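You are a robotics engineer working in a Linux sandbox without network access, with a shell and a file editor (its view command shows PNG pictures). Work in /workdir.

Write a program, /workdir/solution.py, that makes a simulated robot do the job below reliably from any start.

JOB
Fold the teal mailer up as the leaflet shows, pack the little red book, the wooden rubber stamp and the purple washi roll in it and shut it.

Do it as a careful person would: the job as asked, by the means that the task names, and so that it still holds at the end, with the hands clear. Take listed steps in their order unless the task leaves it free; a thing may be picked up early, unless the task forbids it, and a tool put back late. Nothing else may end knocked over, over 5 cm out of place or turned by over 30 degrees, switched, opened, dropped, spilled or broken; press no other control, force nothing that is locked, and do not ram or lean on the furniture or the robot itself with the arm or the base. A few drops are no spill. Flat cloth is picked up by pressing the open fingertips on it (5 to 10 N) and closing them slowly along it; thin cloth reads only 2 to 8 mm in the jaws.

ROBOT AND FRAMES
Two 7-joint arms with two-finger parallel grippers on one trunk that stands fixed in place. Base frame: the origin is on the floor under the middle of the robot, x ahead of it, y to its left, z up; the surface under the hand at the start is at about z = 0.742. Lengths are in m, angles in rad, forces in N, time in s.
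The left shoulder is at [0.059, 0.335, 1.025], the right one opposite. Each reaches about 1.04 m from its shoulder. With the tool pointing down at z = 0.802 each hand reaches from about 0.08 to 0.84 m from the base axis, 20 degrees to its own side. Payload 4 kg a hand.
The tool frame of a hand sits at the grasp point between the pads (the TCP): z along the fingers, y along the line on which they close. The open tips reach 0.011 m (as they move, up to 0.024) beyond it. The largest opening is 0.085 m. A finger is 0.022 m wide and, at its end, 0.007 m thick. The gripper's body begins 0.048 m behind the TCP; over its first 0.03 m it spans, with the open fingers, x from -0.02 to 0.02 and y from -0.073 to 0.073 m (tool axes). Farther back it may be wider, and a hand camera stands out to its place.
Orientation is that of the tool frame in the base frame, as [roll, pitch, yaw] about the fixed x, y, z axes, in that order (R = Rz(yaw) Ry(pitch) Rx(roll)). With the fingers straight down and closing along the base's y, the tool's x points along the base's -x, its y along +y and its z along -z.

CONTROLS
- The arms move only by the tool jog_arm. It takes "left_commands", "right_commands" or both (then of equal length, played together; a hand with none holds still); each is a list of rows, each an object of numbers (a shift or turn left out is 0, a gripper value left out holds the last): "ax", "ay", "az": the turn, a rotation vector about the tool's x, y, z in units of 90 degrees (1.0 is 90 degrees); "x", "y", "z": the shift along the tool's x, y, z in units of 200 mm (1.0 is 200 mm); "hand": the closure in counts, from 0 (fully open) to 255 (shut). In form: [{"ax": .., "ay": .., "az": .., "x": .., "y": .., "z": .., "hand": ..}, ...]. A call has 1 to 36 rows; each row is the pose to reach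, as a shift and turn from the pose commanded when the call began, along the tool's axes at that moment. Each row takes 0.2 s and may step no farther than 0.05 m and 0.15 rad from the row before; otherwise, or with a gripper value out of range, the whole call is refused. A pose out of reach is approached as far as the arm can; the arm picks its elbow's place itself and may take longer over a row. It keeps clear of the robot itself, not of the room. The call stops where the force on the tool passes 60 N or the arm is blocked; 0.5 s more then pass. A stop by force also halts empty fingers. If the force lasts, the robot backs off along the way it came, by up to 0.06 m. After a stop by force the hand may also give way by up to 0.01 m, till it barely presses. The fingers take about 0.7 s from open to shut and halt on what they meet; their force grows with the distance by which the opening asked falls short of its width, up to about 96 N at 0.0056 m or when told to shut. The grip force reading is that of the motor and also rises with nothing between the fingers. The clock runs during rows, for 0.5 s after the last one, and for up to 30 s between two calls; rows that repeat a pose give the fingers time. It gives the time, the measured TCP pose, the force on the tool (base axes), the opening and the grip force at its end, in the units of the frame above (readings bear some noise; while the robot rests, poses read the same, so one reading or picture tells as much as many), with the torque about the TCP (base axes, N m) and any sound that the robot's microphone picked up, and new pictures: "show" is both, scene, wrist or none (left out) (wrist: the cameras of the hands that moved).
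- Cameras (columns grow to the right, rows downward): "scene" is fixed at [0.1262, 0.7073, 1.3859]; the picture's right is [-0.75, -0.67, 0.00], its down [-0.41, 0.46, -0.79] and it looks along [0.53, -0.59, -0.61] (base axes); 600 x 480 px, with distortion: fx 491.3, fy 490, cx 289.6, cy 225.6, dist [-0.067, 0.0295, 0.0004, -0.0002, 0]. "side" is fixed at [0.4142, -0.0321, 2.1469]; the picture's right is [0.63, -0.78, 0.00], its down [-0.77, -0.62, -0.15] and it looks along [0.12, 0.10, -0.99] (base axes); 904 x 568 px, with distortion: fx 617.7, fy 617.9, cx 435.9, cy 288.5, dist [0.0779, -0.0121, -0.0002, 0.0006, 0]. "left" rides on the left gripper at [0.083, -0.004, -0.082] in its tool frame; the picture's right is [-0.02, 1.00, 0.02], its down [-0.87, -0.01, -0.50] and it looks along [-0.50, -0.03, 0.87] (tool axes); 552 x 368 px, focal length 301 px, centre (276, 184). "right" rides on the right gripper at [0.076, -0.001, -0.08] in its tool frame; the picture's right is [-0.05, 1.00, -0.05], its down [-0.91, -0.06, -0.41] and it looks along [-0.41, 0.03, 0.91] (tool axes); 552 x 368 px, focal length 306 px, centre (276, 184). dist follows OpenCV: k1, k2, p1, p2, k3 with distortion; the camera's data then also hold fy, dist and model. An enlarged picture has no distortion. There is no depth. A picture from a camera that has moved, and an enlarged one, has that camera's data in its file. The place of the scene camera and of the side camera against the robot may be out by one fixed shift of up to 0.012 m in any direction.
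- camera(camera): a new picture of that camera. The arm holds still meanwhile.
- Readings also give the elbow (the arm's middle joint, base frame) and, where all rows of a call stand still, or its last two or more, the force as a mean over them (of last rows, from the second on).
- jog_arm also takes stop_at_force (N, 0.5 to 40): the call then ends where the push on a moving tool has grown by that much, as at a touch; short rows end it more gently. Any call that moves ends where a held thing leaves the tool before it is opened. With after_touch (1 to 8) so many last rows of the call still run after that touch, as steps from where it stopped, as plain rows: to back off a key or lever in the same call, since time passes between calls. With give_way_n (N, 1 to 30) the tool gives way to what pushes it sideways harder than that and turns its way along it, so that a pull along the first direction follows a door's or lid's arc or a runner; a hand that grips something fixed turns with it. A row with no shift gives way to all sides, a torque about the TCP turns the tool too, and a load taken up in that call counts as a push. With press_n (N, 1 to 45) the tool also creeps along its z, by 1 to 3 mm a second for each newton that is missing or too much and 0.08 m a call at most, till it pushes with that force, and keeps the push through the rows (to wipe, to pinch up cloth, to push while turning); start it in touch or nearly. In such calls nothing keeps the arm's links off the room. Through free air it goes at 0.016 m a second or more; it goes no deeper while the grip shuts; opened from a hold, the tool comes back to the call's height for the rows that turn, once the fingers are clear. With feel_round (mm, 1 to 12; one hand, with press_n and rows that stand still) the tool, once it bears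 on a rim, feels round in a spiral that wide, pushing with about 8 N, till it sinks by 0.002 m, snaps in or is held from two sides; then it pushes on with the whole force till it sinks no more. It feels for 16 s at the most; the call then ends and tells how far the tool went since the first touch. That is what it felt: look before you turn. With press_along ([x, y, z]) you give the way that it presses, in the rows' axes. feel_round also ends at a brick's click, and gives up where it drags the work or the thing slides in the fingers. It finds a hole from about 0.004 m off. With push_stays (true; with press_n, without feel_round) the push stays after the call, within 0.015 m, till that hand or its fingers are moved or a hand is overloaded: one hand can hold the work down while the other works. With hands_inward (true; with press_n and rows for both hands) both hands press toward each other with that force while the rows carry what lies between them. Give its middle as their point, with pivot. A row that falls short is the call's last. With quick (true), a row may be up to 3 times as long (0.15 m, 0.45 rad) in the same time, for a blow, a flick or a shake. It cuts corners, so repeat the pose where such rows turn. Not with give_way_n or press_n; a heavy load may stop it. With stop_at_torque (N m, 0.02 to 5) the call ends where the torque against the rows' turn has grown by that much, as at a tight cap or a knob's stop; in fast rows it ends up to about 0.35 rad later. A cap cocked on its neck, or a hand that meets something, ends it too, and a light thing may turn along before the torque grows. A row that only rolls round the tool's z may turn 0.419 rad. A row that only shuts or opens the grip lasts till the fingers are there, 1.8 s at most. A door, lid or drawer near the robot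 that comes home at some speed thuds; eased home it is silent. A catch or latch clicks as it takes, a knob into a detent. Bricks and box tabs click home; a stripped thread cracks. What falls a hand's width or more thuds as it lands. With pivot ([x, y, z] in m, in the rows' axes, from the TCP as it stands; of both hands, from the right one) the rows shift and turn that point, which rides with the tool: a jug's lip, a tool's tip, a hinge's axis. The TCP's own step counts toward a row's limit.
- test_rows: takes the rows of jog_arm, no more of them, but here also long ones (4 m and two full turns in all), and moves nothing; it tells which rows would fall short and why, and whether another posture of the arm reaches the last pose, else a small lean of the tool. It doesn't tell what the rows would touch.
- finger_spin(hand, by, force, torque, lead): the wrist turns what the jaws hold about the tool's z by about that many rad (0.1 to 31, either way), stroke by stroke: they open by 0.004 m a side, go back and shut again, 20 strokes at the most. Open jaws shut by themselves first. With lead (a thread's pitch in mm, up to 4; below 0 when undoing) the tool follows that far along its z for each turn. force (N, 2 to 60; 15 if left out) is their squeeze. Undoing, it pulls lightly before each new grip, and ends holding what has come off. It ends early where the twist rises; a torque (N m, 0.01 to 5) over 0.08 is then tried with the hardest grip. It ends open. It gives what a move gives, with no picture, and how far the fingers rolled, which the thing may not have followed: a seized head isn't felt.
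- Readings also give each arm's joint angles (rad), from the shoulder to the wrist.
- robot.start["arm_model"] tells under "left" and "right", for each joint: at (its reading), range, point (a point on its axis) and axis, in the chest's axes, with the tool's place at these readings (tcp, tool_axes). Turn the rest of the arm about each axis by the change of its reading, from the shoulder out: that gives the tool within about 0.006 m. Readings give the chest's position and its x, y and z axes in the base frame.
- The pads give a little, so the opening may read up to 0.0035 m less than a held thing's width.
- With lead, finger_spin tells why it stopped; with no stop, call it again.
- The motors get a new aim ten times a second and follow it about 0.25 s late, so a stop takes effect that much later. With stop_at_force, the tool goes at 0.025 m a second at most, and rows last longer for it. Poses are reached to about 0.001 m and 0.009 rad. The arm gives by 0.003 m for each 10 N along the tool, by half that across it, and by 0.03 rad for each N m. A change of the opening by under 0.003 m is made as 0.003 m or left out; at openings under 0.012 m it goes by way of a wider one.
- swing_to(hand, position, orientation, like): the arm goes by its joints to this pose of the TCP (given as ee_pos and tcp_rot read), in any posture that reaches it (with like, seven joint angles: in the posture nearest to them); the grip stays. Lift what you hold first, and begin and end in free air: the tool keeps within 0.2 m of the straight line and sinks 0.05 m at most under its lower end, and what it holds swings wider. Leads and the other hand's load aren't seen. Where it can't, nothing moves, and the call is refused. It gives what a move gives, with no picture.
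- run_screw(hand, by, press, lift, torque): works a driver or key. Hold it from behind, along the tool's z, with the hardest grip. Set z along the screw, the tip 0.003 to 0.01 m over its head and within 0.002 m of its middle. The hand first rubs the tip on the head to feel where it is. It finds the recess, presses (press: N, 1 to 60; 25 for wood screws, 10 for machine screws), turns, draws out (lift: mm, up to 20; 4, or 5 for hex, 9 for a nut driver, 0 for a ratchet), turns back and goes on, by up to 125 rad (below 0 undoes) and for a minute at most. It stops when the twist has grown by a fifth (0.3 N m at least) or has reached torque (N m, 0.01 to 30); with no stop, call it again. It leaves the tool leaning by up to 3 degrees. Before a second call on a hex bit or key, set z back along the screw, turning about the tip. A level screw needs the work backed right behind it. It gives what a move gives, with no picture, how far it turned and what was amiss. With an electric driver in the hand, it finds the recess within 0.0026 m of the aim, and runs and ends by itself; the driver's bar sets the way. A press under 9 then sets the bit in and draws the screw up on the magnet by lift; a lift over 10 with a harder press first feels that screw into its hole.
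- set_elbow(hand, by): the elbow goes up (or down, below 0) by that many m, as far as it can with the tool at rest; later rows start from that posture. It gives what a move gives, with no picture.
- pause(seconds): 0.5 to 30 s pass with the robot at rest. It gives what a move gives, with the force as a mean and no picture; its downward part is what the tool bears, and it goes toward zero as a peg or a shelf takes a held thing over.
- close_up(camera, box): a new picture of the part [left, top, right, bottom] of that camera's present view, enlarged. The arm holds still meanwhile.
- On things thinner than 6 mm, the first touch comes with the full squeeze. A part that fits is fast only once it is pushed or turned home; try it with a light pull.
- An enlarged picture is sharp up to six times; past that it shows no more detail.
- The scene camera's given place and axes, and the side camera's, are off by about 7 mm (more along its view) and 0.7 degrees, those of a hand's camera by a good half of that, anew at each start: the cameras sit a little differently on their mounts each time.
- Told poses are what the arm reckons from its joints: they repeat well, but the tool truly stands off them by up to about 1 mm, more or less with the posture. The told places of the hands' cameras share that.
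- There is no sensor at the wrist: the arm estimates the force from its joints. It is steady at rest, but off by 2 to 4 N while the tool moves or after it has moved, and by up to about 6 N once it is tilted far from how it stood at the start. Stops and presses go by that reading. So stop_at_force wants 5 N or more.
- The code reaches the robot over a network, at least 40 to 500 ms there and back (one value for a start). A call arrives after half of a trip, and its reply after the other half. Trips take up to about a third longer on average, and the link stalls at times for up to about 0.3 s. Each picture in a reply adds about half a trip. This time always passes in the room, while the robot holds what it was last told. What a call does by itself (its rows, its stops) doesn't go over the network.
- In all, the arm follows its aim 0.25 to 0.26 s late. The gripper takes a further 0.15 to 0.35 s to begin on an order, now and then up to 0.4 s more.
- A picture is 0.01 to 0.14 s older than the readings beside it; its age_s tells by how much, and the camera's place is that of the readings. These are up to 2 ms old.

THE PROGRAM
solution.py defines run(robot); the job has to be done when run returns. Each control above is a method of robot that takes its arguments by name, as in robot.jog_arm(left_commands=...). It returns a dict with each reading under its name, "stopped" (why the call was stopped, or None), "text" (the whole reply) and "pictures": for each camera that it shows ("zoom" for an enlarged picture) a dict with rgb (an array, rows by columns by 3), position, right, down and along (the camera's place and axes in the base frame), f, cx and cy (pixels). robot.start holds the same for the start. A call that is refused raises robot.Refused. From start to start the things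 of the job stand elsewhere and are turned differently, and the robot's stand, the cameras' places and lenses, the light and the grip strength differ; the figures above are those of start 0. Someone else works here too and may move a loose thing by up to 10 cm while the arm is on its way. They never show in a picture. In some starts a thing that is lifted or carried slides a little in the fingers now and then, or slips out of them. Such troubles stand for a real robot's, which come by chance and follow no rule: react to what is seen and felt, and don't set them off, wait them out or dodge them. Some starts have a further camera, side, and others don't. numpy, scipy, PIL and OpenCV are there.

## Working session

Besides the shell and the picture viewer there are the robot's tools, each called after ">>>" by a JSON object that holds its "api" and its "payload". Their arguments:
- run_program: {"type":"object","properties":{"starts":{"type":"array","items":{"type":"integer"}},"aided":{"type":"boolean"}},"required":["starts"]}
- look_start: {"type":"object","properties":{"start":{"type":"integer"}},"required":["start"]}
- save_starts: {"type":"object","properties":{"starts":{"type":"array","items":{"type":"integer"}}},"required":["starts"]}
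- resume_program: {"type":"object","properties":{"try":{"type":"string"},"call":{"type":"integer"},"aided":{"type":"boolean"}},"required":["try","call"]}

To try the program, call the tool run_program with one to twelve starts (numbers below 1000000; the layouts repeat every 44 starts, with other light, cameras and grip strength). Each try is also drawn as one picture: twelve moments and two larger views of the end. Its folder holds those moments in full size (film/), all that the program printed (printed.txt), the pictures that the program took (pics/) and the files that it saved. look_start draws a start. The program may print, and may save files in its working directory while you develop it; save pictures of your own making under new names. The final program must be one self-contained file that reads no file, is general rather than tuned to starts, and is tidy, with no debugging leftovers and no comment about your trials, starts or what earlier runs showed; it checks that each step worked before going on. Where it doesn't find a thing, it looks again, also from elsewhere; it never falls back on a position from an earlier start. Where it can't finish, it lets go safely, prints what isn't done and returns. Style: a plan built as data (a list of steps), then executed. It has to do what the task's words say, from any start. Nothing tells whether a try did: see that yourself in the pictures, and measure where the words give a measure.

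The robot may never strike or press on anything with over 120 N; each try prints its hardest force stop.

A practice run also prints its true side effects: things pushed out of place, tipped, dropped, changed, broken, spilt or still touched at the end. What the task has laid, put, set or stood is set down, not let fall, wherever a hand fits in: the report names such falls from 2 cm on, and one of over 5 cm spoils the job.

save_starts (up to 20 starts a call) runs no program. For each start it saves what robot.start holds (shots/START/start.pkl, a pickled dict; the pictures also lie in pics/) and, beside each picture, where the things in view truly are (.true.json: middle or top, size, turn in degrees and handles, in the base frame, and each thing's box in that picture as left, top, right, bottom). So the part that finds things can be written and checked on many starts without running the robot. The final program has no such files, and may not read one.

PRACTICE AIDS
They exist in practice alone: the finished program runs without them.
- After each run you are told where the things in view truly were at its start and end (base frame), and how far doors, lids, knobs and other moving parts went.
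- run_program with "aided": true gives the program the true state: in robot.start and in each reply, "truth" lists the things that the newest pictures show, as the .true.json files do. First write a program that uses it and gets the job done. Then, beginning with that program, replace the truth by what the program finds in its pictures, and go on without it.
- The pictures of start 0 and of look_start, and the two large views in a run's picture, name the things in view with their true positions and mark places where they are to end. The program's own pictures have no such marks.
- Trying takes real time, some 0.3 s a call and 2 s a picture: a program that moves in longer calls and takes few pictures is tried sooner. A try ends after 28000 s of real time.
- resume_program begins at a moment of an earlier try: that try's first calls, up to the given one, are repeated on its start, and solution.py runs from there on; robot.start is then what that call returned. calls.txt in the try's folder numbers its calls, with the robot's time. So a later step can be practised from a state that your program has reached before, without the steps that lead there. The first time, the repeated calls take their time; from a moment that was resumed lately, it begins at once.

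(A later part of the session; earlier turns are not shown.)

```bash
cd /workdir; cat src/c_things.py src/e_pack.py src/f_shut.py
```

```text
# ---------------------------------------------------------------- seeing the things

Patch = namedtuple("Patch", "oval shift length width tint")
Look = namedtuple("Look", "height patches")
Thing = namedtuple("Thing", "top yaw length width match face")
LOOKS = {
    "book": Look(16, [Patch(False, 0, 76, 56, (0.68, -0.12, -0.3)), Patch(False, 2.3, 63.5, 48, (0.04, -0.1, 0.55)),
                      Patch(True, 1, 38, 28, (-0.12, 0, 0.05))]),
    "stamp": Look(17, [Patch(False, 0, 42, 48, (0.25, -0.29, 0.1)), Patch(True, 0, 24, 26, (0.14, -0.12, -0.35))]),
    "roll": Look(16, [Patch(True, 0, 48, 48, (0.24, 0.42, -0.15)), Patch(True, 0, 32.7, 32.7, (0.08, 0.08, 0.4)),
                      Patch(True, 0, 28.6, 28.6, (0, 0, -0.45))]),
}
TINT_WEIGHT = np.array([1, 1, 0.5], np.float32)


def tints(colours):
    """Redness, blueness and brightness, on scales on which light and colour cast only add a constant."""
    red, green, blue = np.moveaxis(np.log(colours + 8), -1, 0)
    return np.stack([red - green, blue - green, green], axis=-1) * TINT_WEIGHT


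def covers(patch, points):
    half = np.array([patch.length, patch.width]) / 2
    off = np.abs(points[..., :2] - (patch.shift, 0))
    outside = (np.linalg.norm(off / half, axis=-1) - 1) * half.min() if patch.oval else np.max(off - half, axis=-1)
    return ramp(outside, 1.2, -1.2)[..., None]


def sketch(look, slant=(0, 0, 0)):
    """The tints on and round a thing's top, a pixel to the mm, on a neutral ground and with the side that a slanting view shows."""
    body = look.patches[0]
    points = grid_under(np.zeros((body.width + 9, body.length + 9)))
    side = np.max([covers(body, points + np.multiply(slant, look.height * part)) for part in (0.5, 1)], axis=0)
    picture = side * (*body.tint[:2], body.tint[2] - 0.5)
    for patch in look.patches:
        picture += covers(patch, points) * (patch.tint - picture)
    return (picture * TINT_WEIGHT).astype(np.float32)


def grid_under(picture):
    rows, columns = (np.arange(count) - count // 2 for count in picture.shape[:2])
    return columns[None, :, None] * X + rows[:, None, None] * Y


def face_of(view, look, top, yaw, length):
    """The tints on a thing's top as a view shows them, brought to the size of its sketch."""
    points = grid_under(sketch(look)[6:-6, 6:-6]) * length / look.patches[0].length @ turn(Z, yaw).T + top
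    return cv2.GaussianBlur(tints(view.colours(points)), (0, 0), 0.8)


def fit_thing(view, look, face, top, yaw):
    """Shift, turn and scale a thing's face, or else its sketch, till it matches the view best."""
    body, ray = look.patches[0], (top - view.place) @ turn(Z, yaw)
    picture = sketch(look, ray / -ray[2]) if face is None else face
    points = grid_under(picture)

    def placed(guess):
        return points * guess[3] / body.length @ turn(Z, yaw + guess[2] * (not body.oval)).T + top + (*guess[:2], 0)

    def standard(tint):
        tint = tint[shown] - tint[shown].mean(axis=0)
        return tint.ravel() / max(np.linalg.norm(tint), 0.06 * np.sqrt(shown.sum()))

    def misfit(guess):
        return np.sum((standard(tints(view.colours(placed(guess)))) - wanted) ** 2) + ((guess[3] / body.length - 1) / 0.25) ** 4

    start = np.array([0, 0, 0, body.length], float)
    shown = view.shows(placed(start))
    if shown.mean() < 0.6:
        return Thing(top, yaw, body.length, body.width, 0, face)
    wanted = standard(picture)
    best = minimize(misfit, start, method="Nelder-Mead", options=dict(initial_simplex=start + np.eye(5, 4) * 3, xatol=0.2, fatol=1e-3))
    top, yaw, length = top + (*best.x[:2], 0), yaw + best.x[2] * (not body.oval), best.x[3]
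    if face is None and shown.all():
        face = face_of(view, look, top, yaw, length)
    return Thing(top, yaw, length, length * body.width / body.length, 1 - best.fun / 2, face)


def match_thing(view, look, face, top, reach):
    body = look.patches[0]
    picture = np.ascontiguousarray((sketch(look) if face is None else face)[::2, ::2])
    grid, hints = level_grid((0, 0, 0), 2 * int(reach / 2 + body.length / 4 + 3), 2.0), []
    for yaw in [0] if body.oval else range(0, 360, 10):
        points = grid @ turn(Z, yaw).T + top
        seen = tints(view.colours(points))
        match = cv2.matchTemplate(seen, picture, cv2.TM_CCOEFF_NORMED)
        contrast = cv2.matchTemplate(seen, picture, cv2.TM_CCOEFF) / np.sum((picture - picture.mean(axis=(0, 1))) ** 2)
        middles = points[len(picture) // 2:, picture.shape[1] // 2:][:len(match), :match.shape[1]]
        _, best, _, (column, row) = cv2.minMaxLoc(match * ramp(contrast, 0.1, 0.5) * view.shows(middles))
        hints.append((best, yaw, middles[row, column]))
    hints.sort(key=lambda hint: -hint[0])
    return max((fit_thing(view, look, face, middle, yaw) for _, yaw, middle in hints[:5]), key=lambda thing: thing.match)


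def find_thing(view, look, face, foot, reach):
    """A thing that stands within reach of a spot, known by its sketch or else by the face that it showed before; or None."""
    thing = match_thing(view, look, None, foot + look.height * Z, reach)
    if thing.match < 0.7 and face is not None:
        again = match_thing(view, look, face, foot + look.height * Z, reach)
        thing = again if again.match > 0.72 else thing
    return thing._replace(face=face if thing.face is None else thing.face) if thing.match > 0.6 else None


def follow_face(first, second, thing):
    """How alike the fine pattern on a thing is in two views from one place, and how far it has moved down the picture."""
    points = grid_under(np.zeros((int(thing.width) - 3, int(thing.length) - 3))) @ turn(Z, thing.yaw).T + thing.top
    away = unit(first.axes[1] * (1, 1, 0))

    def pattern(view, shift):
        tint = tints(view.colours(points + shift))
        return (cv2.GaussianBlur(tint, (0, 0), 1) - cv2.GaussianBlur(tint, (0, 0), 2)) * view.shows(points + shift)[..., None]

    wanted = unit(pattern(first, 0).ravel())
    return max((wanted @ unit(pattern(second, slid * away - sunk * Z).ravel()), slid) for slid in range(-24, 25) for sunk in range(9))

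# ---------------------------------------------------------------- packing

TRAY = 6.0
Tray = namedtuple("Tray", "middle yaw left_edge")
GATE = (-30, -265)
VIEWPOINTS = [(500, -50), (450, -300), (700, -50), (500, 200), (300, -50)]
Berth = namedtuple("Berth", "spot lean tilt give play")
BERTHS = {
    "book": Berth((5, 12), -5, 0, (-8, 2), 6),
    "stamp": Berth((-21, -27), 0, 7, (-8, 12), 2),
    "roll": Berth((29, -29), -11, 8, (-12, 1), 3),
}


def spot_thing(job, name, view, around, reach):
    """Look for a thing that lies within reach of a place, and note it if it is there."""
    face = job.things[name].face if name in job.things else None
    thing = find_thing(view, LOOKS[name], face, np.array([*around[:2], job.mailer.origin[2] + TRAY]), reach)
    if thing:
        job.things[name] = thing
    return thing is not None


def seek(job, name):
    """Look for a thing from high up, from one place after another."""
    for x, y in VIEWPOINTS:
        travel(job, 290, right=over(job.mailer.from_base((x, y, 0))[:2], stance(90 - job.mailer.yaw), OPEN, 290))
        if spot_thing(job, name, job.eyes.view("right"), (x, y - 100), 250):
            return
    raise Failed(f"the {name} is nowhere to be seen")


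def astride_thing(job, name, height, width):
    """The right hand across a thing, with its camera clear of the lid's wing. The roll is taken clear of the tray's handles."""
    thing = job.things[name]
    spot = job.mailer.from_base(thing.top)[:2]
    camera = 70 + wrap(thing.yaw - job.mailer.yaw - 70, 180)
    if name == "roll":
        camera = min((150, 90), key=lambda c: abs(wrap(job.tray.yaw - job.mailer.yaw - c, 180)))
    now = stance_angles("right", job.hands.asked("right").rotation)[0]
    choices = [c for c in (camera, 45 + wrap(camera + 135)) if spot[1] + 105 * sin(c) < -170 or sin(c) <= 0]
    camera = min(choices, key=lambda c: abs(c - now) > 20)
    return over(spot, turn(Z, camera - 180) @ stance(180, (BERTHS[name].lean, 0)), width, height)


def at_gate(pose, height):
    """The place beside the box where the right hand has room to turn."""
    return over(GATE, pose.rotation, pose.width, height)


def home_in(job, name):
    """Bring the open hand down over a thing, looking at each stage, till it is close above it."""
    hands = job.hands
    height = 40 if np.linalg.norm(job.mailer.from_base(job.things[name].top) - hands.tips("right")) < 50 else 110
    for _ in range(8):
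        goal = astride_thing(job, name, height, min(OPEN, job.things[name].width + 20))
        if np.trace(goal.rotation.T @ hands.asked("right").rotation) < 1 + 2 * cos(25):
            travel(job, max(110, hands.tips("right")[2]), right=at_gate(hands.asked("right"), 110))
            hands.go("right", at_gate(goal, 110))
        travel(job, min(110, hands.tips("right")[2]), right=goal)
        aimed = job.things[name]
        if not spot_thing(job, name, job.eyes.view("right"), aimed.top, 130):
            seek(job, name)
            travel(job, 290, right=at_gate(hands.asked("right"), 110))
        off = np.linalg.norm(job.things[name].top - aimed.top) + abs(wrap(job.things[name].yaw - aimed.yaw, 180))
        if height < 110 and off < 8:
            return
        height = 40 if off < 40 else 110
    raise Failed(f"the hand does not get over the {name}")


def holds(job):
    hands = job.hands
    return hands.width("right") > hands.asked("right").width + 0.5 and hands.reading["right_gripper_force"] > 6


def make_room(job):
    """A finger has come down on a neighbour: ease that aside with the thin end of the finger."""
    hands = job.hands
    eased = hands.shifted("right", 2 * Z)
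    hands.go("right", eased, eased, *[eased._replace(width=width) for width in spread(eased.width, min(OPEN, eased.width + 16), 4)], rest=4)
    hands.go("right", hands.shifted("right", 25 * Z))


def take(job, name):
    """Grip a thing across its width and lift it. Gives the hand's view of the grip, or None if it missed."""
    hands = job.hands
    home_in(job, name)
    width = job.things[name].width
    hands.go("right", astride_thing(job, name, 32, width + 10), rest=2)
    low = astride_thing(job, name, TRAY + 4, width + 10)
    if not hands.go("right", low, step=5, stop_at_force=8):
        if hands.tips("right")[2] > tips_of(low)[2] + 5:
            return make_room(job)
        hands.go("right", hands.shifted("right", Z))
    for squeeze in (2, 5, 8):
        hands.go("right", hands.shifted("right", width=width - squeeze), rest=6)
        if holds(job) and hands.reading["right_gripper_force"] > 12:
            break
    grip = job.eyes.view("right")
    hands.go("right", hands.shifted("right", 32 * Z), step=16)
    return grip if holds(job) else None


def slid_in_hand(job, name, grip):
    """How far the held thing has slid away from the camera since it was gripped; None if it is not there."""
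    view = job.eyes.view("right")
    view.place, view.axes = grip.place, grip.axes
    likeness, slid = follow_face(grip, view, job.things[name])
    return slid if likeness > 0.45 and holds(job) else None


def set_down(job, pose, clearance):
    """Lower the held thing till it touches, and let go."""
    hands = job.hands
    hands.go("right", moved(pose, -3 * Z), step=3, stop_at_force=7)
    hands.go("right", hands.shifted("right", width=min(OPEN, hands.width("right") + clearance)), rest=5)


def put_back(job, name):
    """Lay a thing that sits badly in the fingers where it came from."""
    hands = job.hands
    held = hands.asked("right")
    down = astride_thing(job, name, TRAY + 3, held.width)
    hands.go("right", at_gate(held, 100), at_gate(down, 50), moved(down, 40 * Z), moved(down, 25 * Z), step=25)
    if holds(job):
        set_down(job, down, 10)
    hands.go("right", hands.shifted("right", 50 * Z))


def push_book_aside(job, x, width):
    """The open hand fits only in the middle of the box, so the book is slid to the left wall."""
    hands, rotation, x = job.hands, stance(180, (-5, 0)), np.clip(x, -4, 6)
    stop = tips_at((0, 105, 25), stance(12, (0, 54)))
    hands.go("left", moved(stop, (0, 60, 90)), moved(stop, 30 * Y), stop)
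    behind = over((x, BERTHS["book"].spot[1] - width / 2 - BACKING - 3), rotation, 0, CARD + 8)
    ahead = over((x, 75 - width - TIP), rotation, 0, CARD + 8)
    hands.go("right", hands.shifted("right", 25 * Z), hands.shifted("right", 30 * Z), hands.shifted("right", 30 * Z, 0), rest=5)
    hands.go("right", moved(behind, 18 * Z), behind, ahead, moved(ahead, -8 * Y), step=8)
    hands.go("left", moved(stop, (0, 80, 60)))


def box_is_fuller(job):
    """Look into the box from above. Tells whether more of its floor is covered than before."""
    hands = job.hands
    above = over((-15, 0), stance(180), OPEN, 105)
    hands.go("right", above, rest=3)
    floor = job.mailer.to_base(level_grid((10, 0, 12), 74, 2)[:, 17:-17])
    before, job.covered = job.covered, 4 * np.sum(1 - teal(job.eyes.view("right").colours(floor)))
    hands.go("right", at_gate(above, 110))
    return job.covered > before + 500


def carry_in(job, name, grip):
    """Carry the held thing to its place in the box. Tells whether it got into the box."""
    hands, berth = job.hands, BERTHS[name]
    held, width = hands.asked("right"), hands.width("right")
    down = over(berth.spot, turn(X, -berth.tilt) @ stance(180, (berth.lean, 0)), held.width, CARD + 3)
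    above = moved(down, (min(0, -15 - berth.spot[0]), 0, 95))
    if not (hands.go("right", at_gate(held, 42), at_gate(down, 42), step=25) and holds(job)):
        return False
    hands.go("right", moved(above, -180 * Y), above, step=25)
    job.look()
    if holds(job):
        slid = slid_in_hand(job, name, grip)
        if slid is None or abs(slid + np.clip(-slid, *berth.give)) > berth.play:
            put_back(job, name)
            return False
        down = moved(down, np.clip(-slid, *berth.give) * X)
        hands.go("right", moved(down, 78 * Z), moved(down, 20 * Z), step=25)
        set_down(job, down, 5)
        if name == "book":
            push_book_aside(job, tips_of(down)[0] + slid, width)
        hands.go("right", hands.shifted("right", 75 * Z), step=25)
    return box_is_fuller(job)


def pack(job, name):
    for _ in range(5):
        grip = take(job, name)
        if grip and carry_in(job, name, grip):
            return
    raise Failed(f"the {name} could not be carried to the box")


def pack_under_lid(job, name):
    """Pack a thing whose place is at the back. If the hand has to brush the lid aside, the other holds the box down meanwhile."""
    hands, on_wall = job.hands, tips_at((-20, 91, 80), stance(12, (0, 54)))
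    if job.mailer.bend["back"] + job.mailer.bend["lid"] < 88:
        return pack(job, name)
    job.look()
    hands.go("left", moved(on_wall, (0, 60, 30)), moved(on_wall, 25 * Z))
    hands.go("left", on_wall, step=5)
    press(job, "left", 12)
    pack(job, name)
    hands.go("left", moved(on_wall, 25 * Z), moved(on_wall, (20, 95, 25)), step=20)

# ---------------------------------------------------------------- shutting

LID = PANELS["flap"].hinge[0] - PANELS["lid"].hinge[0]
TUCKED = 122


def fold_wing(job, hand):
    """Roll a wing round with one finger and pinch it toward the lid, so that it springs back to square."""
    hands, mailer, s, name = job.hands, job.mailer, SIDE[hand], hand + " wing"
    crease = mailer.crease(name, (188, 0))
    rotation = turn(Y, 90 - mailer.bend["back"] - mailer.bend["lid"]) @ stance(90 * s, (0, 55 * s))
    back = rotation[:, 1] * np.sign(rotation[:, 1] @ crease.up)

    def roll(angle, radius=None):
        ahead = crease.ahead(angle)
        tip = crease.back_face(angle, radius or np.interp(angle, (80, 150), (48, 32))) - ahead * finger_stands_out(rotation, back, ahead)
        width = (tip - crease.point) @ crease.up + CARD / 2 + np.interp(angle, (95, 125), (14, 0)) if angle > 90 else 64
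        return pad_at(tip, -crease.up, rotation, width)

    travel_round(job, **{hand: moved(roll(-20), 70 * s * Y)})
    job.look()
    for _ in range(2):
        hands.go(hand, *map(roll, spread(-20, 100, 8)), *map(roll, spread(105, 160, 5)), step=20, rest=24)
        hands.go(hand, *map(roll, spread(150, 70, 8)), roll(40, 110))
        mailer.bend[name] = 93
        if job.stands(name, 84, 120):
            return
    job.check(name, 78, 120)


def at_flap(mailer, hand, width, **bends):
    """Where a hand is that has the tuck flap between its fingers, from the side."""
    s, state = SIDE[hand], mailer.bent(**bends)
    along = state.crease("flap").along(state.bend["flap"])
    camera, fingers = s * Y * sin(18) - along * cos(18), -s * Y * cos(18) - along * sin(18)
    return tips_at(state.spot("flap", (293, 60 * s, CARD / 2)), np.column_stack([camera, np.cross(fingers, camera), fingers]), width)


def hold_flap(job, hand):
    """Take the lid by its tuck flap, from the other hand if that holds it."""
    hands, mailer = job.hands, job.mailer
    astride = at_flap(mailer, hand, 60)
    hands.go_freely({hand: [drawn_back(astride, 100), drawn_back(astride, 50)]})
    job.look()
    hands.go(hand, *[at_flap(mailer, hand, width) for width in spread(60, 0.7, 6)], step=20, rest=4)
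    if job.holder:
        leave_flap(job, 30, 0)
    job.holder = hand
    job.look()


def leave_flap(job, width, spring):
    """Give the flap room to spring back, and draw the fingers off over its corner, away from the wing."""
    hands, hand, crease, angle = job.hands, job.holder, job.mailer.crease("flap"), job.mailer.bend["flap"]
    free = hands.shifted(hand, -spring * crease.ahead(angle), width + 2 * spring)
    hands.go(hand, *[hands.shifted(hand, width=width)] * 6, free, rest=4)
    hands.go(hand, *[moved(drawn_back(free, by), min(by, 20) * crease.along(angle)) for by in (8, 16, 24, 40, 100)])
    job.holder = None


def back_the_box(job, hand, y, z, lean):
    """Set the shut fingers against the back wall, so that the box cannot slide away."""
    s = SIDE[hand]
    backing = tips_at((72, y, z), stance(8, lean))
    job.hands.go_freely({hand: [moved(backing, (20, 200 * s - backing.tcp[1], 110)),
                                moved(backing, (20, 140 * s - backing.tcp[1], 0)), moved(backing, 20 * X)]})
    job.look()
    job.hands.go(hand, backing, step=8)


def stop_backing(job, hand):
    s, backing = SIDE[hand], job.hands.asked(hand)
    job.hands.go(hand, moved(backing, 12 * X), moved(backing, (20, 140 * s - backing.tcp[1], 0)),
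                 moved(backing, (20, 200 * s - backing.tcp[1], 110)))


def fold_flap(job):
    """Bend the flap and the lid together, so that their creases balance and do not shove the box."""
    mailer, start = job.mailer, job.mailer.bend["lid"]
    job.lock({"back": 90.5})
    back_the_box(job, "left", 80, 30, (3, 54))
    stages = [dict(flap=flap, lid=np.interp(flap, (0, 16, 88), (start, min(start + 14, 16), 16))) for flap in spread(0, 88, 4)]
    job.hands.go("right", *[moved(at_flap(mailer, "right", 0.7, **bends), -Z) for bends in stages], rest=5)
    if job.hands.width("right") < CARD / 2:
        raise Failed("the tuck flap slipped out of the fingers")
    mailer.bend.update(lid=15, flap=89)
    stop_backing(job, "left")
    job.check("lid", 0, 35, "flap")


def astride_ridge(mailer, radius, y, lid, flap, slack=0):
    """Where the left hand is that has one fingertip on the tuck flap, this far from its crease, and one on the lid."""
    state, rotation = mailer.bent(lid=lid, flap=flap), stance(90, (min(12, 48 - lid), 0))
    on_flap, inward = state.crease("flap", (0, y)).back_face(flap, radius), state.crease("lid").ahead(lid)
    width = (state.crease("lid").back_face(lid, 0) - on_flap) @ inward / (rotation[:, 1] @ inward)
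    return pad_at(on_flap, X, rotation, width + slack)


def take_ridge(job):
    """The left hand takes the lid over by its bent edge, which frees the right to back the box."""
    hands, mailer = job.hands, job.mailer
    astride = astride_ridge(mailer, 36, -20, mailer.bend["lid"], mailer.bend["flap"], 8)
    hands.go_freely({"left": [moved(astride, (0, 190, 50)), moved(astride, 50 * Z), moved(astride, 15 * Z)]})
    hands.go("left", astride, step=5)
    leave_flap(job, 10, 4)
    job.check("lid", -10, 35, "flap")
    back_the_box(job, "right", -30, 50, (17, -40))


def lower_ridge(job, goal):
    """Lower the lid toward this angle and squeeze the flap in, from wherever the fingertip bears on it now."""
    hands, mailer = job.hands, job.mailer
    tip = hands.tips("left") - hands.asked("left").rotation[:, 1] * hands.width("left") / 2
    crease = mailer.crease("flap", (0, tip[1]))
    offset = np.array([crease.out, crease.up]) @ (tip - crease.point)
    radius, lid, flap = np.linalg.norm(offset), mailer.bend["lid"], bearing(offset) + 2
    slack = hands.width("left") - astride_ridge(mailer, radius, tip[1], lid, flap).width
    last = min(goal, np.degrees(np.arccos((radius + 9) / LID)))
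    parts = {angle: ramp(angle, lid, max(42, lid + 4)) for angle in spread(lid, max(last, lid + 4), 1.5)}
    hands.go("left", *[astride_ridge(mailer, radius, tip[1], angle, flap + (TUCKED - flap) * part, slack * (1 - part))
                       for angle, part in parts.items()], rest=2)
    if np.linalg.norm(hands.force("left")) > 22:
        raise Failed("the lid is caught on the way down")
    mailer.bend.update(lid=last, flap=TUCKED - 3)
    job.check("lid", last - 15, last + 15, "flap")


def tuck_flap_in(job):
    """Bring the flap's edge in behind the front wall. One finger then stays over that wall as a guide while the other lowers the lid."""
    hands, mailer, y = job.hands, job.mailer, job.hands.tips("left")[1]

    def guiding(lid):
        guide, on_lid = np.array([np.interp(lid, (66, 84), (-57, -65)), y, 81]), mailer.crease("lid", (0, y)).back_face(lid, 61)
        span = on_lid - guide
        return pad_at(guide, X, stance(90, (-bearing(span[::2]), 0)), np.linalg.norm(span))

    lower_ridge(job, 44)
    lower_ridge(job, 67)
    hands.go("left", *map(guiding, spread(68, 89, 1.5)), step=3)
    stop_backing(job, "right")
    mailer.bend.update(lid=87, flap=92)
    job.check("flap", 80, 120)


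def press_lid_home(job):
    """Keep the lid down till its crease has set, and ease off slowly so that it does not spring up."""
    hands, above = job.hands, over((-40, 0), stance(90), 0, 100)
    hands.go("left", hands.shifted("left", 30 * Z), above, rest=4)
    hands.go("left", moved(above, -35 * Z), step=5, rest=60)
    home = hands.tips("left")[2] < 76
    job.mailer.bend.update(lid=90, flap=90)
    hands.go("left", moved(above, -15 * Z), step=2)
    hands.go("left", above, moved(above, (0, 100, 100)), step=15)
    if not home:
        raise Failed("the lid does not go all the way down")
    job.check("lid", 85, 97, "flap")
```

```bash
cd /workdir; cat dev/harness.py; cat dev/s; dev/s 52 69 5 5 | cut -c1-260
```

```text
# ================= dev harness
from scipy.optimize import least_squares
import pickle, base64, inspect, traceback, time
np.set_printoptions(precision=1, suppress=True, linewidth=200)
LOG = None; SHOWN={}
def log(*a):
    if LOG: print(*a, file=LOG, flush=True)
    else: print(*a)
def short(n): return ''.join(w[0] for w in n.split()) if ' ' in n else n
TRUE = {'front':'front wall','back':'back wall','lid':'lid','flap':'tuck flap'}
for s_ in SIDE:
    TRUE.update({s_+' front ear':s_+' front ear',s_+' back ear':s_+' back ear',s_+' outer':s_+' outer wall',s_+' top':s_+' wall top',s_+' inner':s_+' inner wall',s_+' wing':s_+' lid wing'})
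def fmt(v,p=1): return '('+' '.join(f'{x:.{p}f}' for x in v)+')'
class Spy:
    def __init__(s, robot, calls=0):
        s.robot=robot; s.calls=calls; s.start=robot.start; s.Refused=robot.Refused; s.job=None; s.T={}; s.note(robot.start)
    def note(s,r):
        for t in r.get('truth') or []: s.T[t['name'].replace('teal mailer ','')]=t
    def __getattr__(s,name):
        def call(**kw):
            r=getattr(s.robot,name)(**kw); s.calls+=1
            if name not in ('camera','close_up'): s.T={}
            s.note(r)
            if 'left_ee_pos' in r and s.job:
                H=s.job.hands; old=H.reading; H.reading=r; out=[]
                who=[f for f in inspect.stack(0)[1:6] if f.function not in ('go','go_together','call','send','swing')][0]
                for h in SIDE:
                    if h+'_commands' in kw or kw.get('hand')==h:
                        e=''
                        if h+'_commands' in kw:
                            c=kw[h+'_commands'][-1]; a=H.aim[h]; p=a.tcp+a.rotation@np.array([c['x'],c['y'],c['z']])*200
                            e=' e'+fmt((H.read_pose(h).tcp-p)@s.job.mailer.axes)
                        out.append(f"{h[0].upper()}{fmt(H.tips(h))}{e} F{fmt(H.force(h),0)} w{H.width(h):.1f}"+(f" g{r[h+'_gripper_force']:.0f}" if r[h+'_gripper_force']>2 and H.width(h)>.5 else '')+(' T'+fmt(np.array(r[h+'_wrist_torque'])@s.job.mailer.axes) if np.linalg.norm(r[h+'_wrist_torque'])>.9 else '')+(' J'+fmt(r[h+'_joint angles']) if r['stopped'] or 'approached as' in r['text'] else ''))
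                    elif np.linalg.norm(H.force(h))>7: out.append(f"{h[0]}F{fmt(H.force(h),0)}")
                H.reading=old
                log(f"{s.calls} {r['clock']:.0f}s {who.function}",*out)
                for l in r['text'].split('\n'):
                    if not l.startswith(('clock','left_','right_','chest')) and 'joints allow' not in l: log('   !',l[:200].split('; the commanded')[0])
            elif 'heard' in r['text']: log('   ! (in picture)',[l for l in r['text'].split('\n') if 'heard' in l])
            return r
        return call
def true_pose(T,m):
    ref={'back wall':(59,0),'front wall':(-59,0),'left outer wall':(0,98.2),'right outer wall':(0,-98.2)}
    pairs=[(v,np.array(T[n]['pivot'][:2])*1000) for n,v in ref.items() if n in T]
    if 'teal mailer' not in T: return None
    c=np.array(T['teal mailer']['centre'][:2])*1000; y=T['teal mailer']['yaw']+90; pairs.append(((0,0),c))
    def res(p): return np.r_[np.concatenate([p[:2]+turn(Z,p[2])[:2,:2]@v-w for v,w in pairs]),wrap(p[2]-y)]
    return least_squares(res,[*c,wrap(y)]).x
NAMES={'book':'little red book','stamp':'wooden rubber stamp','roll':'purple washi roll'}
def pack_view(v): return {**v.__dict__,'rgb':cv2.imencode('.jpg',v.rgb.round().astype(np.uint8),[cv2.IMWRITE_JPEG_QUALITY,98,cv2.IMWRITE_JPEG_SAMPLING_FACTOR,cv2.IMWRITE_JPEG_SAMPLING_FACTOR_444])[1]}
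JOB=[]; _follow=Tracker.follow; _find=find_thing; _place=Tracker.search_place
def truth_of(job):
    T=job.robot.T; p=true_pose(T,job.mailer)
    if p is None: return None
    m=job.mailer.bent(**{n:T[t]['now'] for n,t in TRUE.items() if t in T}); m.origin=np.array([*p[:2],job.true_z]); m.yaw=p[2]; return m
def follow(K,views,worked):
    if not JOB: return _follow(K,views,worked)
    job=JOB[0]; R=job.robot; m=job.mailer; t=truth_of(job); T=R.T; b=m.bent(); t0=time.process_time()
    pickle.dump(dict(state=K.state(),cov=K.covariance,views=[pack_view(v) for v in views],worked=worked,truth=t and t.__dict__),open(f'look_{R.calls:03d}.pkl','wb'))
    share=_follow(K,views,worked); o=[f"{R.calls}   LOOK moved{fmt([*b.from_base(m.origin)[:2],m.yaw-b.yaw],0)} {share:.2f}"]
    if t:
        e=[*t.from_base(m.origin)[:2],m.yaw-t.yaw]
        if np.abs(e).max()>1.2: o.append('ERR'+fmt(e))
        if abs(m.origin[2]-SHOWN.get('z',0))>.4: SHOWN['z']=m.origin[2]; o.append(f'zerr{m.origin[2]-t.origin[2]:.1f}')
        if T['teal mailer']['tilt']>1: o.append(f"tilt {T['teal mailer']['tilt']}")
    for n in TRUE:
        e=m.bend[n]-t.bend[n] if t else 0
        if abs(m.bend[n]-SHOWN.get(n,0))>3 or abs(e-SHOWN.get(n+'e',0))>4: SHOWN.update({n:m.bend[n],n+'e':e}); o.append(f"{short(n)}={m.bend[n]:.0f}"+(f'[{t.bend[n]:.0f}]' if abs(e)>2.5 else ''))
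    for k,n in NAMES.items():
        if t and n in T:
            c=t.from_base(np.array(T[n]['centre'])*1000)
            if abs(c[1])<100 and np.linalg.norm(c-SHOWN.get(k,0))>3: SHOWN[k]=c; o.append(k+fmt([*c,wrap(T[n]['yaw']-t.yaw,180)],0))
    if time.process_time()-t0>3: o.append(f'cpu{time.process_time()-t0:.0f}')
    log(*o); return share
def search_place(K,views): log('   LOST'); _place(K,views)
Tracker.follow=follow; Tracker.search_place=search_place
def find_thing(view,look,face,foot,reach):
    f=_find(view,look,face,foot,reach)
    if JOB:
        job=JOB[0]; R=job.robot; k=[k for k in LOOKS if LOOKS[k] is look][0]; t=R.T.get(NAMES[k])
        pickle.dump(dict(view=pack_view(view),name=k,foot=foot,reach=reach,truth=t),open(f'find_{R.calls:03d}_{k}.pkl','wb'))
        if not f: log(f"{R.calls}   FIND {k} NONE",t and fmt([*job.mailer.from_base(np.array(t['centre'])*1000),t['tilt']],0)); return f
        log(f"{R.calls}   FIND {k} {f.match:.2f} {fmt([*job.mailer.from_base(f.top),wrap(f.yaw-job.mailer.yaw,180)],0)} w{f.width:.1f}",*(['ERR'+fmt([*(f.top-np.array([*t['centre'][:2],t['foot_top_z'][1]])*1000)@job.mailer.axes,wrap(f.yaw-t['yaw']+90*(k=='stamp'),180)*(k!='roll'),f.width-t['size'][k!='stamp']*1000],0),f"tilt{t['tilt']}"*(t['tilt']>1)] if t else []))
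    return f
_ff=follow_face
def follow_face(a,b,thing):
    r=_ff(a,b,thing); job=JOB[0]; name=[k for k in job.things if job.things[k] is thing][0]; t=job.robot.T.get(NAMES[name])
    pickle.dump(dict(grip=pack_view(a),view=pack_view(b),thing=tuple(thing)),open(f'seat_{job.robot.calls:03d}_{name}.pkl','wb'))
    log(f'   SEAT {r[0]:.2f} scale - {r[1]}',t and fmt(job.mailer.from_base(np.array(t['centre'])*1000)-job.hands.tips('right'))+f" tilt {t['tilt']}"); return r
_fuller=box_is_fuller
def box_is_fuller(job):
    r=_fuller(job); log(f'   COVERED {job.covered:.0f} {r}'); return r
class DryJob(Job):
    def look(job,*a,**k): return 1
    def stands(job,*a,**k): return True
DRY_SKIP=('find_mailer','square_up','find_things')
def dump_state(job):
    H=job.hands; K=job.eyes.tracker
    return dict(calls=job.robot.calls,mailer=job.mailer.__dict__,aim={h:tuple(p) for h,p in H.aim.items()},reading={k:v for k,v in H.reading.items() if k not in('pictures','truth')},
        errors=K.errors,cov=K.covariance,first={c:{**v.__dict__,'rgb':None} for c,v in job.eyes.first.items()},things={k:tuple(t) for k,t in job.things.items()},
        extra={k:(tuple(v) if k=='tray' and v is not None else v) for k,v in job.__dict__.items() if k not in ('robot','mailer','hands','eyes','things')})
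def run(robot):
    global LOG
    LOG=open('log.txt','w'); st=pickle.loads(base64.b64decode(DEV_STATE)) if DEV_STATE else None
    spy=Spy(robot,st['calls'] if st else 0)
    spy.start={**st['reading'],'pictures':{}} if st else {**robot.start,'pictures':{c:p for c,p in robot.start['pictures'].items() if c!='side' or DEV_SIDE}}
    job=Job(spy); spy.job=job; JOB.append(job)
    if st:
        job.mailer.__dict__.update(st['mailer']); job.hands.aim={h:Pose(*p) for h,p in st['aim'].items()}; job.__dict__.update(st['extra']); job.tray=Tray(*job.tray); job.things={k:Thing(*t) for k,t in st['things'].items()}
        job.eyes.tracker.errors=st['errors']; job.eyes.tracker.covariance=st['cov']
        for c,d in st['first'].items(): job.eyes.first[c]=v=View.__new__(View); v.__dict__.update(d)
    elif 'teal mailer' in spy.T: T=spy.T; job.true_z=(sum(T['teal mailer']['foot_top_z'])+T['teal mailer']['centre'][2])/3*1000-1.5
    try:
        for i in range(DEV_FIRST,len(PLAN)+1):
            pickle.dump(dump_state(job),open(f'state_{i:02d}.pkl','wb'))
            if i>DEV_LAST or i==len(PLAN): break
            log(f'== {i} {PLAN[i].what}'); PLAN[i].action(job,*PLAN[i].arguments)
    except Exception as e: log(traceback.format_exc()[-(200 if isinstance(e,Failed) else 900):]); print('EXC',i,e)
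#!/bin/bash
# dev/s RUN START first [last] : log of these steps
d=$(ls -d /workdir/runs/$(printf %03d $1)_start$2); echo "# $d" | sed 's/.workdir.runs.//'
awk -v a=$3 -v b=${4:-$3} '/^== /{p=($2>=a && $2<=b)} p' $d/log.txt | sed 's/ z-\?0 tilt 0//; s/   LOOK moved/ LOOK/; s/\([ (]\)-0\([ )]\)/\10\2/g' | cut -c1-170
# 052_start69
== 5 raise the front wall
19 37s go_freely L(42.0 12.5 15.9) e(0.1 0.5 0.1) F(-2 2 1) w0.0 R(-117.5 -29.6 18.0) e(0.1 0.3 0.2) F(0 1 2) w45.2
20 39s hold_down L(42.3 11.5 8.3) e(0.2 -0.4 15.4) F(-6 6 41) w0.0
23 LOOK(0 0 -0) 0.98
24 42s lift_by_edge lF(-6 6 41) R(-116.3 -29.9 2.5) e(-3.5 0.1 0.5) F(-4 0 2) w45.2 g2
25 43s lift_by_edge lF(-6 6 41) R(-115.6 -29.7 2.4) e(-9.5 0.5 0.3) F(-12 -3 5) w46.0 g6
26 45s lift_by_edge lF(-3 6 40) R(-101.3 -27.8 6.4) e(-2.5 2.1 4.4) F(-4 0 7) w45.6 g3
27 46s lift_by_edge lF(-3 5 39) R(-96.8 -27.5 6.1) e(-4.9 2.5 4.1) F(-7 0 7) w45.6 g4
28 47s lift_by_edge lF(-3 6 39) R(-87.8 -27.7 5.9) e(-3.0 2.2 3.9) F(-5 1 7) w45.6 g3
29 54s lift_by_edge lF(-3 6 40) R(-94.3 -29.8 63.6) e(0.4 0.2 -0.6) F(0 0 0) w45.2
32 LOOK(3 0 0) 0.98 front=17[-0]
33 62s raise_front lF(-3 6 40) R(12.7 -41.8 33.6) e(-0.2 0.7 -0.9) F(0 1 0) w45.2
34 64s crease_down lF(-3 5 40) R(15.1 -41.5 29.3) e(-0.2 0.9 -0.8) F(1 0 0) w45.2
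35 66s crease_down lF(-3 5 40) R(17.7 -41.6 25.1) e(0.4 0.8 -0.3) F(1 0 0) w45.2
36 68s crease_down lF(-3 5 40) R(19.0 -41.4 20.7) e(-0.1 1.0 0.0) F(0 0 0) w45.2
37 70s crease_down lF(-3 5 40) R(19.9 -42.2 15.4) e(-0.4 0.3 -0.3) F(0 0 1) w45.2
38 72s crease_down lF(-3 5 40) R(21.1 -41.6 10.3) e(0.1 0.9 -0.4) F(0 1 0) w45.2
39 78s crease_down lF(-3 5 40) R(21.1 -41.6 10.4) e(0.1 0.9 -0.3) F(0 1 0) w45.2
40 81s raise_front lF(-3 5 39) R(-67.4 -33.9 55.2) e(0.2 1.3 0.2) F(0 1 1) w45.2
43 LOOK(0 0 0) 0.86 front=2 lfe=-44[0] rfe=-44[0]
^^^^^^^^^^^^^^^^^
  File "solution.py", line 1583, in check
    raise Failed(f"the {name} panel stands at {self.mailer.bend[name]:.0f} degrees")
<run_path>.Failed: the front panel stands at 2 degrees
```

```bash
cd /workdir; ls -d runs/* | sed 's/runs.//' | awk -F_ '{a[$1]=a[$1]" "$2} END{for(k in a) print k a[k]}' | sort | tail -22 | sed 's/start//g'; for f in $(ls runs/04[0-9]*/log.txt runs/05*/log.txt); do awk -v f=$f '/^== /{p=($2==5)} p&&/lift_by_edge/{s=s" |"; for(i=1;i<=NF;i++) if($i~/^e\(/) s=s" "$i" "$(i+2)" "$(i+3)" "$(i+5)} p&&/LOOK/&&/front/{s=s" L:"$NF} END{if(s) print f,s}' $f | sed 's/runs.//; s/.log.txt//' | cut -c1-240; done
```

```text
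031 0 10 2 5
032 0 12 2 5
033 1 12 2 3 4 6 7 9
034 12
035 12
036 11 12 13 14 15 16 2 8
037 10 14 15 17 18 19 20 21 22 23 24 5
038 19
039 19
040 19
041 19
042 19
043 44 45 46 47 48 50 51 52 53 55 56 57
044 52
045 45 48 51 58 59 60 61 62 63 64 66 67
046 100 109 112 88 90 91 93 94 96 97 98 99
047 88
048 25 26 27 28 29 30 31 32 33
049 26 33 70 77
050 26
051 114 121 133 139 147 69 71 73 74 76
052 114 139 69
040_start19  | e(-0.7 1.7) F(-0 4) | e(-2.9 1.6) F(-4 4) | e(-7.1 1.2) F(-9 6) | e(-8.3 1.0) F(-12 7) | e(-8.5 1.1) F(-13 8) | e(-11.4 0.8) F(-17 9) | e(-0.1 0.3) F(-0 -2) L:front=25 L:rfe=-44
041_start19  | e(-1.0 1.5) F(-3 4) | e(-3.1 1.5) F(-3 5) | e(-6.1 1.1) F(-10 6) | e(-9.5 0.8) F(-14 7) | e(-11.2 0.5) F(-17 8) | e(-8.8 0.9) F(-14 7) | e(-9.2 0.7) F(-14 8) | e(0.2 -0.3) F(-1 -1) | e(-0.5 1.6) F(-2 4) | e(-2.9 1.4) F(-5 4) 
043_start44  | e(-0.3 0.4) F(1 1) | e(-2.8 0.4) F(-3 2) | e(-8.0 -0.4) F(-10 5) | e(-12.2 -0.9) F(-17 6) | e(-0.3 -0.2) F(0 1) L:front=30 L:rfe=-44
043_start45  | e(-2.1 1.7) F(-2 5) | e(-3.4 1.5) F(-4 7) | e(-7.1 1.5) F(-10 8) | e(-9.4 1.1) F(-13 9) | e(-11.6 1.1) F(-15 10) | e(-12.9 0.8) F(-19 10) | e(-0.1 0.0) F(2 0) L:front=25 L:rfe=-44
043_start46  | e(-1.7 1.8) F(-3 4) | e(-3.0 1.6) F(-4 6) | e(-7.7 1.1) F(-11 6) | e(-10.0 1.2) F(-14 6) | e(-12.3 0.8) F(-18 7) | e(-11.8 0.8) F(-18 7) | e(-13.6 0.8) F(-20 8) | e(0.3 -0.5) F(1 -1) L:front=25 L:rfe=-44
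043_start47  | e(-1.0 1.5) F(-1 4) | e(-2.6 1.5) F(-5 4) | e(-8.7 1.1) F(-12 6) | e(-13.5 0.6) F(-20 8) | e(0.1 -0.2) F(0 -0) L:front=24 L:rfe=-44
043_start48  | e(-1.0 1.2) F(-3 5) | e(-2.9 1.1) F(-6 4) | e(-8.9 0.5) F(-14 7) | e(-10.9 0.4) F(-17 8) | e(-10.9 0.1) F(-17 8) | e(-13.0 0.1) F(-20 9) | e(0.1 -0.5) F(0 2) L:front=25 L:rfe=-44
043_start50  | e(-0.8 0.1) F(0 0) | e(-3.1 0.3) F(-5 2) | e(-9.3 -0.0) F(-13 4) | e(-11.9 -0.2) F(-18 6) | e(-0.2 -0.7) F(1 1) L:front=27 L:rfe=-44
043_start51  | e(-0.9 1.6) F(-2 1) | e(-2.9 1.4) F(-6 2) | e(-9.0 0.8) F(-14 5) | e(-13.0 0.5) F(-20 7) | e(-0.2 0.3) F(3 0) L:front=25 L:rfe=-44
043_start52  | e(-2.2 2.0) F(-3 5) | e(-2.6 1.7) F(-5 4) | e(-7.1 1.7) F(-9 8) | e(-9.4 1.4) F(-13 9) | e(-12.2 1.3) F(-19 11) | e(-12.7 1.3) F(-19 9) | e(-13.4 1.2) F(-20 9) | e(-0.8 -0.5) F(1 1) L:front=25 L:rfe=-44
043_start53  | e(-1.7 2.1) F(-3 4) | e(-2.6 2.0) F(-5 5) | e(-8.7 1.6) F(-14 8) | e(-12.3 1.2) F(-20 8) | e(-0.1 0.9) F(-0 -0) L:front=27 L:rfe=-44
043_start55  | e(-2.2 1.9) F(-2 3) | e(-2.7 1.9) F(-3 2) | e(-8.6 1.3) F(-11 4) | e(-11.0 1.1) F(-15 8) | e(-13.9 0.7) F(-21 9) | e(-1.4 0.3) F(-0 0) L:front=24 L:rfe=-44
043_start56  | e(-0.9 1.0) F(-0 0) | e(-6.2 1.1) F(-7 4) | e(-8.7 1.4) F(-12 5) | e(-10.4 1.3) F(-13 5) | e(-13.2 1.1) F(-18 7) | e(-0.6 1.0) F(1 0) L:front=25 L:rfe=-44
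043_start57  | e(-2.1 1.8) F(-2 2) | e(-3.0 1.7) F(-2 3) | e(-9.0 1.3) F(-13 6) | e(-9.8 1.1) F(-15 5) | e(-12.4 1.0) F(-18 6) | e(-0.4 -0.6) F(2 -1) L:front=25 L:rfe=-44
045_start45  | e(-1.8 1.4) F(-2 4) | e(-3.2 1.2) F(-4 7) | e(-6.1 1.3) F(-9 6) | e(-8.9 1.0) F(-13 7) | e(-12.1 0.8) F(-17 10) | e(-13.1 0.6) F(-18 10) | e(-14.2 0.3) F(-20 11) | e(-0.6 0.7) F(-0 -0) L:front=25 L:rfe=-44
045_start48  | e(-1.1 1.6) F(-2 3) | e(-3.1 1.3) F(-4 5) | e(-8.8 0.8) F(-12 8) | e(-10.9 0.7) F(-15 8) | e(-13.5 0.6) F(-19 9) | e(-0.1 -0.2) F(1 1) L:front=24 L:rfe=-44
045_start51  | e(-1.1 1.4) F(-2 2) | e(-2.7 1.3) F(-5 3) | e(-8.7 1.1) F(-14 5) | e(-12.2 0.5) F(-19 7) | e(-0.0 0.3) F(1 0) L:front=25 L:rfe=-44
045_start58  | e(-1.3 1.9) F(-3 6) | e(-2.8 1.6) F(-5 4) | e(-7.4 1.3) F(-12 7) | e(-11.0 1.3) F(-17 9) | e(-11.7 0.9) F(-18 9) | e(-13.2 0.8) F(-20 9) | e(-0.1 0.3) F(-2 -0) L:front=23 L:rfe=-44
045_start59  | e(-2.2 1.8) F(-3 4) | e(-3.2 1.8) F(-4 3) | e(-7.8 1.3) F(-11 6) | e(-10.6 1.1) F(-16 8) | e(-12.1 0.9) F(-18 8) | e(-12.8 0.9) F(-19 7) | e(-0.4 -0.3) F(-0 -0) L:front=24 L:rfe=-46
045_start60  | e(-1.3 1.2) F(-2 5) | e(-3.0 1.2) F(-5 5) | e(-8.4 0.8) F(-13 7) | e(-12.4 0.1) F(-17 8) | e(-11.3 0.3) F(-17 9) | e(-13.0 0.2) F(-19 9) | e(-0.2 -0.7) F(2 -2) L:front=24 L:rfe=-44
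045_start61  | e(-1.1 1.5) F(-3 2) | e(-2.4 1.5) F(-7 2) | e(-8.2 1.2) F(-15 4) | e(-12.8 0.6) F(-21 7) | e(0.3 0.1) F(1 -1) L:front=25 L:rfe=-44
045_start62  | e(-0.7 -1.0) F(0 1) | e(-3.6 -0.3) F(-5 2) | e(-9.8 -1.0) F(-14 5) | e(-12.1 -1.1) F(-17 6) | e(-0.2 -0.1) F(0 1) L:front=26 L:rfe=-45
045_start63  | e(-1.6 1.2) F(-4 3) | e(-2.1 1.2) F(-5 3) | e(-7.7 0.6) F(-12 4) | e(-10.7 0.3) F(-16 7) | e(-12.2 0.2) F(-18 9) | e(-14.5 0.0) F(-21 10) | e(-0.4 -0.4) F(-1 -1) L:front=24 L:rfe=-44
045_start64  | e(-0.7 1.5) F(-2 4) | e(-2.7 1.0) F(-5 3) | e(-8.3 0.7) F(-13 5) | e(-9.3 0.2) F(-14 6) | e(-12.8 0.1) F(-19 6) | e(0.1 0.2) F(1 -2) L:front=23 L:rfe=-44
045_start66  | e(-2.2 1.5) F(-2 5) | e(-2.7 1.5) F(-3 4) | e(-8.4 1.0) F(-11 6) | e(-11.6 0.8) F(-16 6) | e(-11.0 0.6) F(-17 8) | e(-12.8 0.6) F(-19 8) | e(-0.9 0.6) F(-0 0) L:front=25 L:rfe=-44
045_start67  | e(-1.5 1.4) F(-1 4) | e(-3.6 1.3) F(-6 5) | e(-7.1 0.9) F(-12 7) | e(-9.5 0.5) F(-14 6) | e(-10.6 0.6) F(-16 6) | e(-10.3 0.6) F(-16 7) | e(-11.7 0.6) F(-18 7) | e(-0.9 1.2) F(2 -2) L:front=26 L:rfe=-44
049_start26  | e(-1.1 1.5) F(-1 3) | e(-2.1 1.4) F(-3 3) | e(-5.3 1.2) F(-9 4) | e(-8.9 0.9) F(-13 4) | e(-10.6 0.8) F(-16 7) | e(-11.7 0.5) F(-18 7) | e(-0.4 0.6) F(1 -2) L:front=26 L:rfe=-44
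049_start33  | e(-1.1 1.6) F(-3 4) | e(-3.3 1.8) F(-4 4) | e(-9.3 1.1) F(-14 7) | e(-11.5 1.1) F(-16 9) | e(-13.8 0.8) F(-20 10) | e(-0.9 0.1) F(1 -1) L:front=24 L:rfe=-44
049_start70  | e(-1.1 1.8) F(-2 6) | e(-3.1 1.5) F(-5 5) | e(-8.9 1.1) F(-13 6) | e(-13.4 0.8) F(-19 9) | e(0.9 -0.4) F(0 1) L:front=25 L:rfe=-44
049_start77  | e(-1.3 1.4) F(-5 5) | e(-2.6 1.5) F(-7 5) | e(-8.8 1.2) F(-16 8) | e(-10.5 1.0) F(-18 8) | e(-11.6 0.8) F(-21 10) | e(-0.4 0.1) F(1 -0) L:front=25 L:rfe=-44
052_start114  | e(-1.3 1.2) F(-2 3) | e(-2.6 1.1) F(-3 4) | e(-5.8 1.0) F(-10 7) | e(-8.8 0.7) F(-13 7) | e(-10.5 0.4) F(-14 9) | e(-11.1 0.3) F(-17 9) | e(-10.5 0.4) F(-16 9) | e(-1.0 0.3) F(1 0) L:front=26 L:rfe=-44
052_start139  | e(-1.4 1.6) F(-1 4) | e(-3.4 1.4) F(-4 4) | e(-9.6 1.1) F(-14 8) | e(-12.8 0.9) F(-17 7) | e(-0.5 0.4) F(1 1) L:front=26 L:rfe=-44
052_start69  | e(-3.5 0.5) F(-4 2) | e(-9.5 0.3) F(-12 5) | e(-2.5 4.4) F(-4 7) | e(-4.9 4.1) F(-7 7) | e(-3.0 3.9) F(-5 7) | e(0.4 -0.6) F(0 0) L:front=17[-0] L:rfe=-44[0]
```

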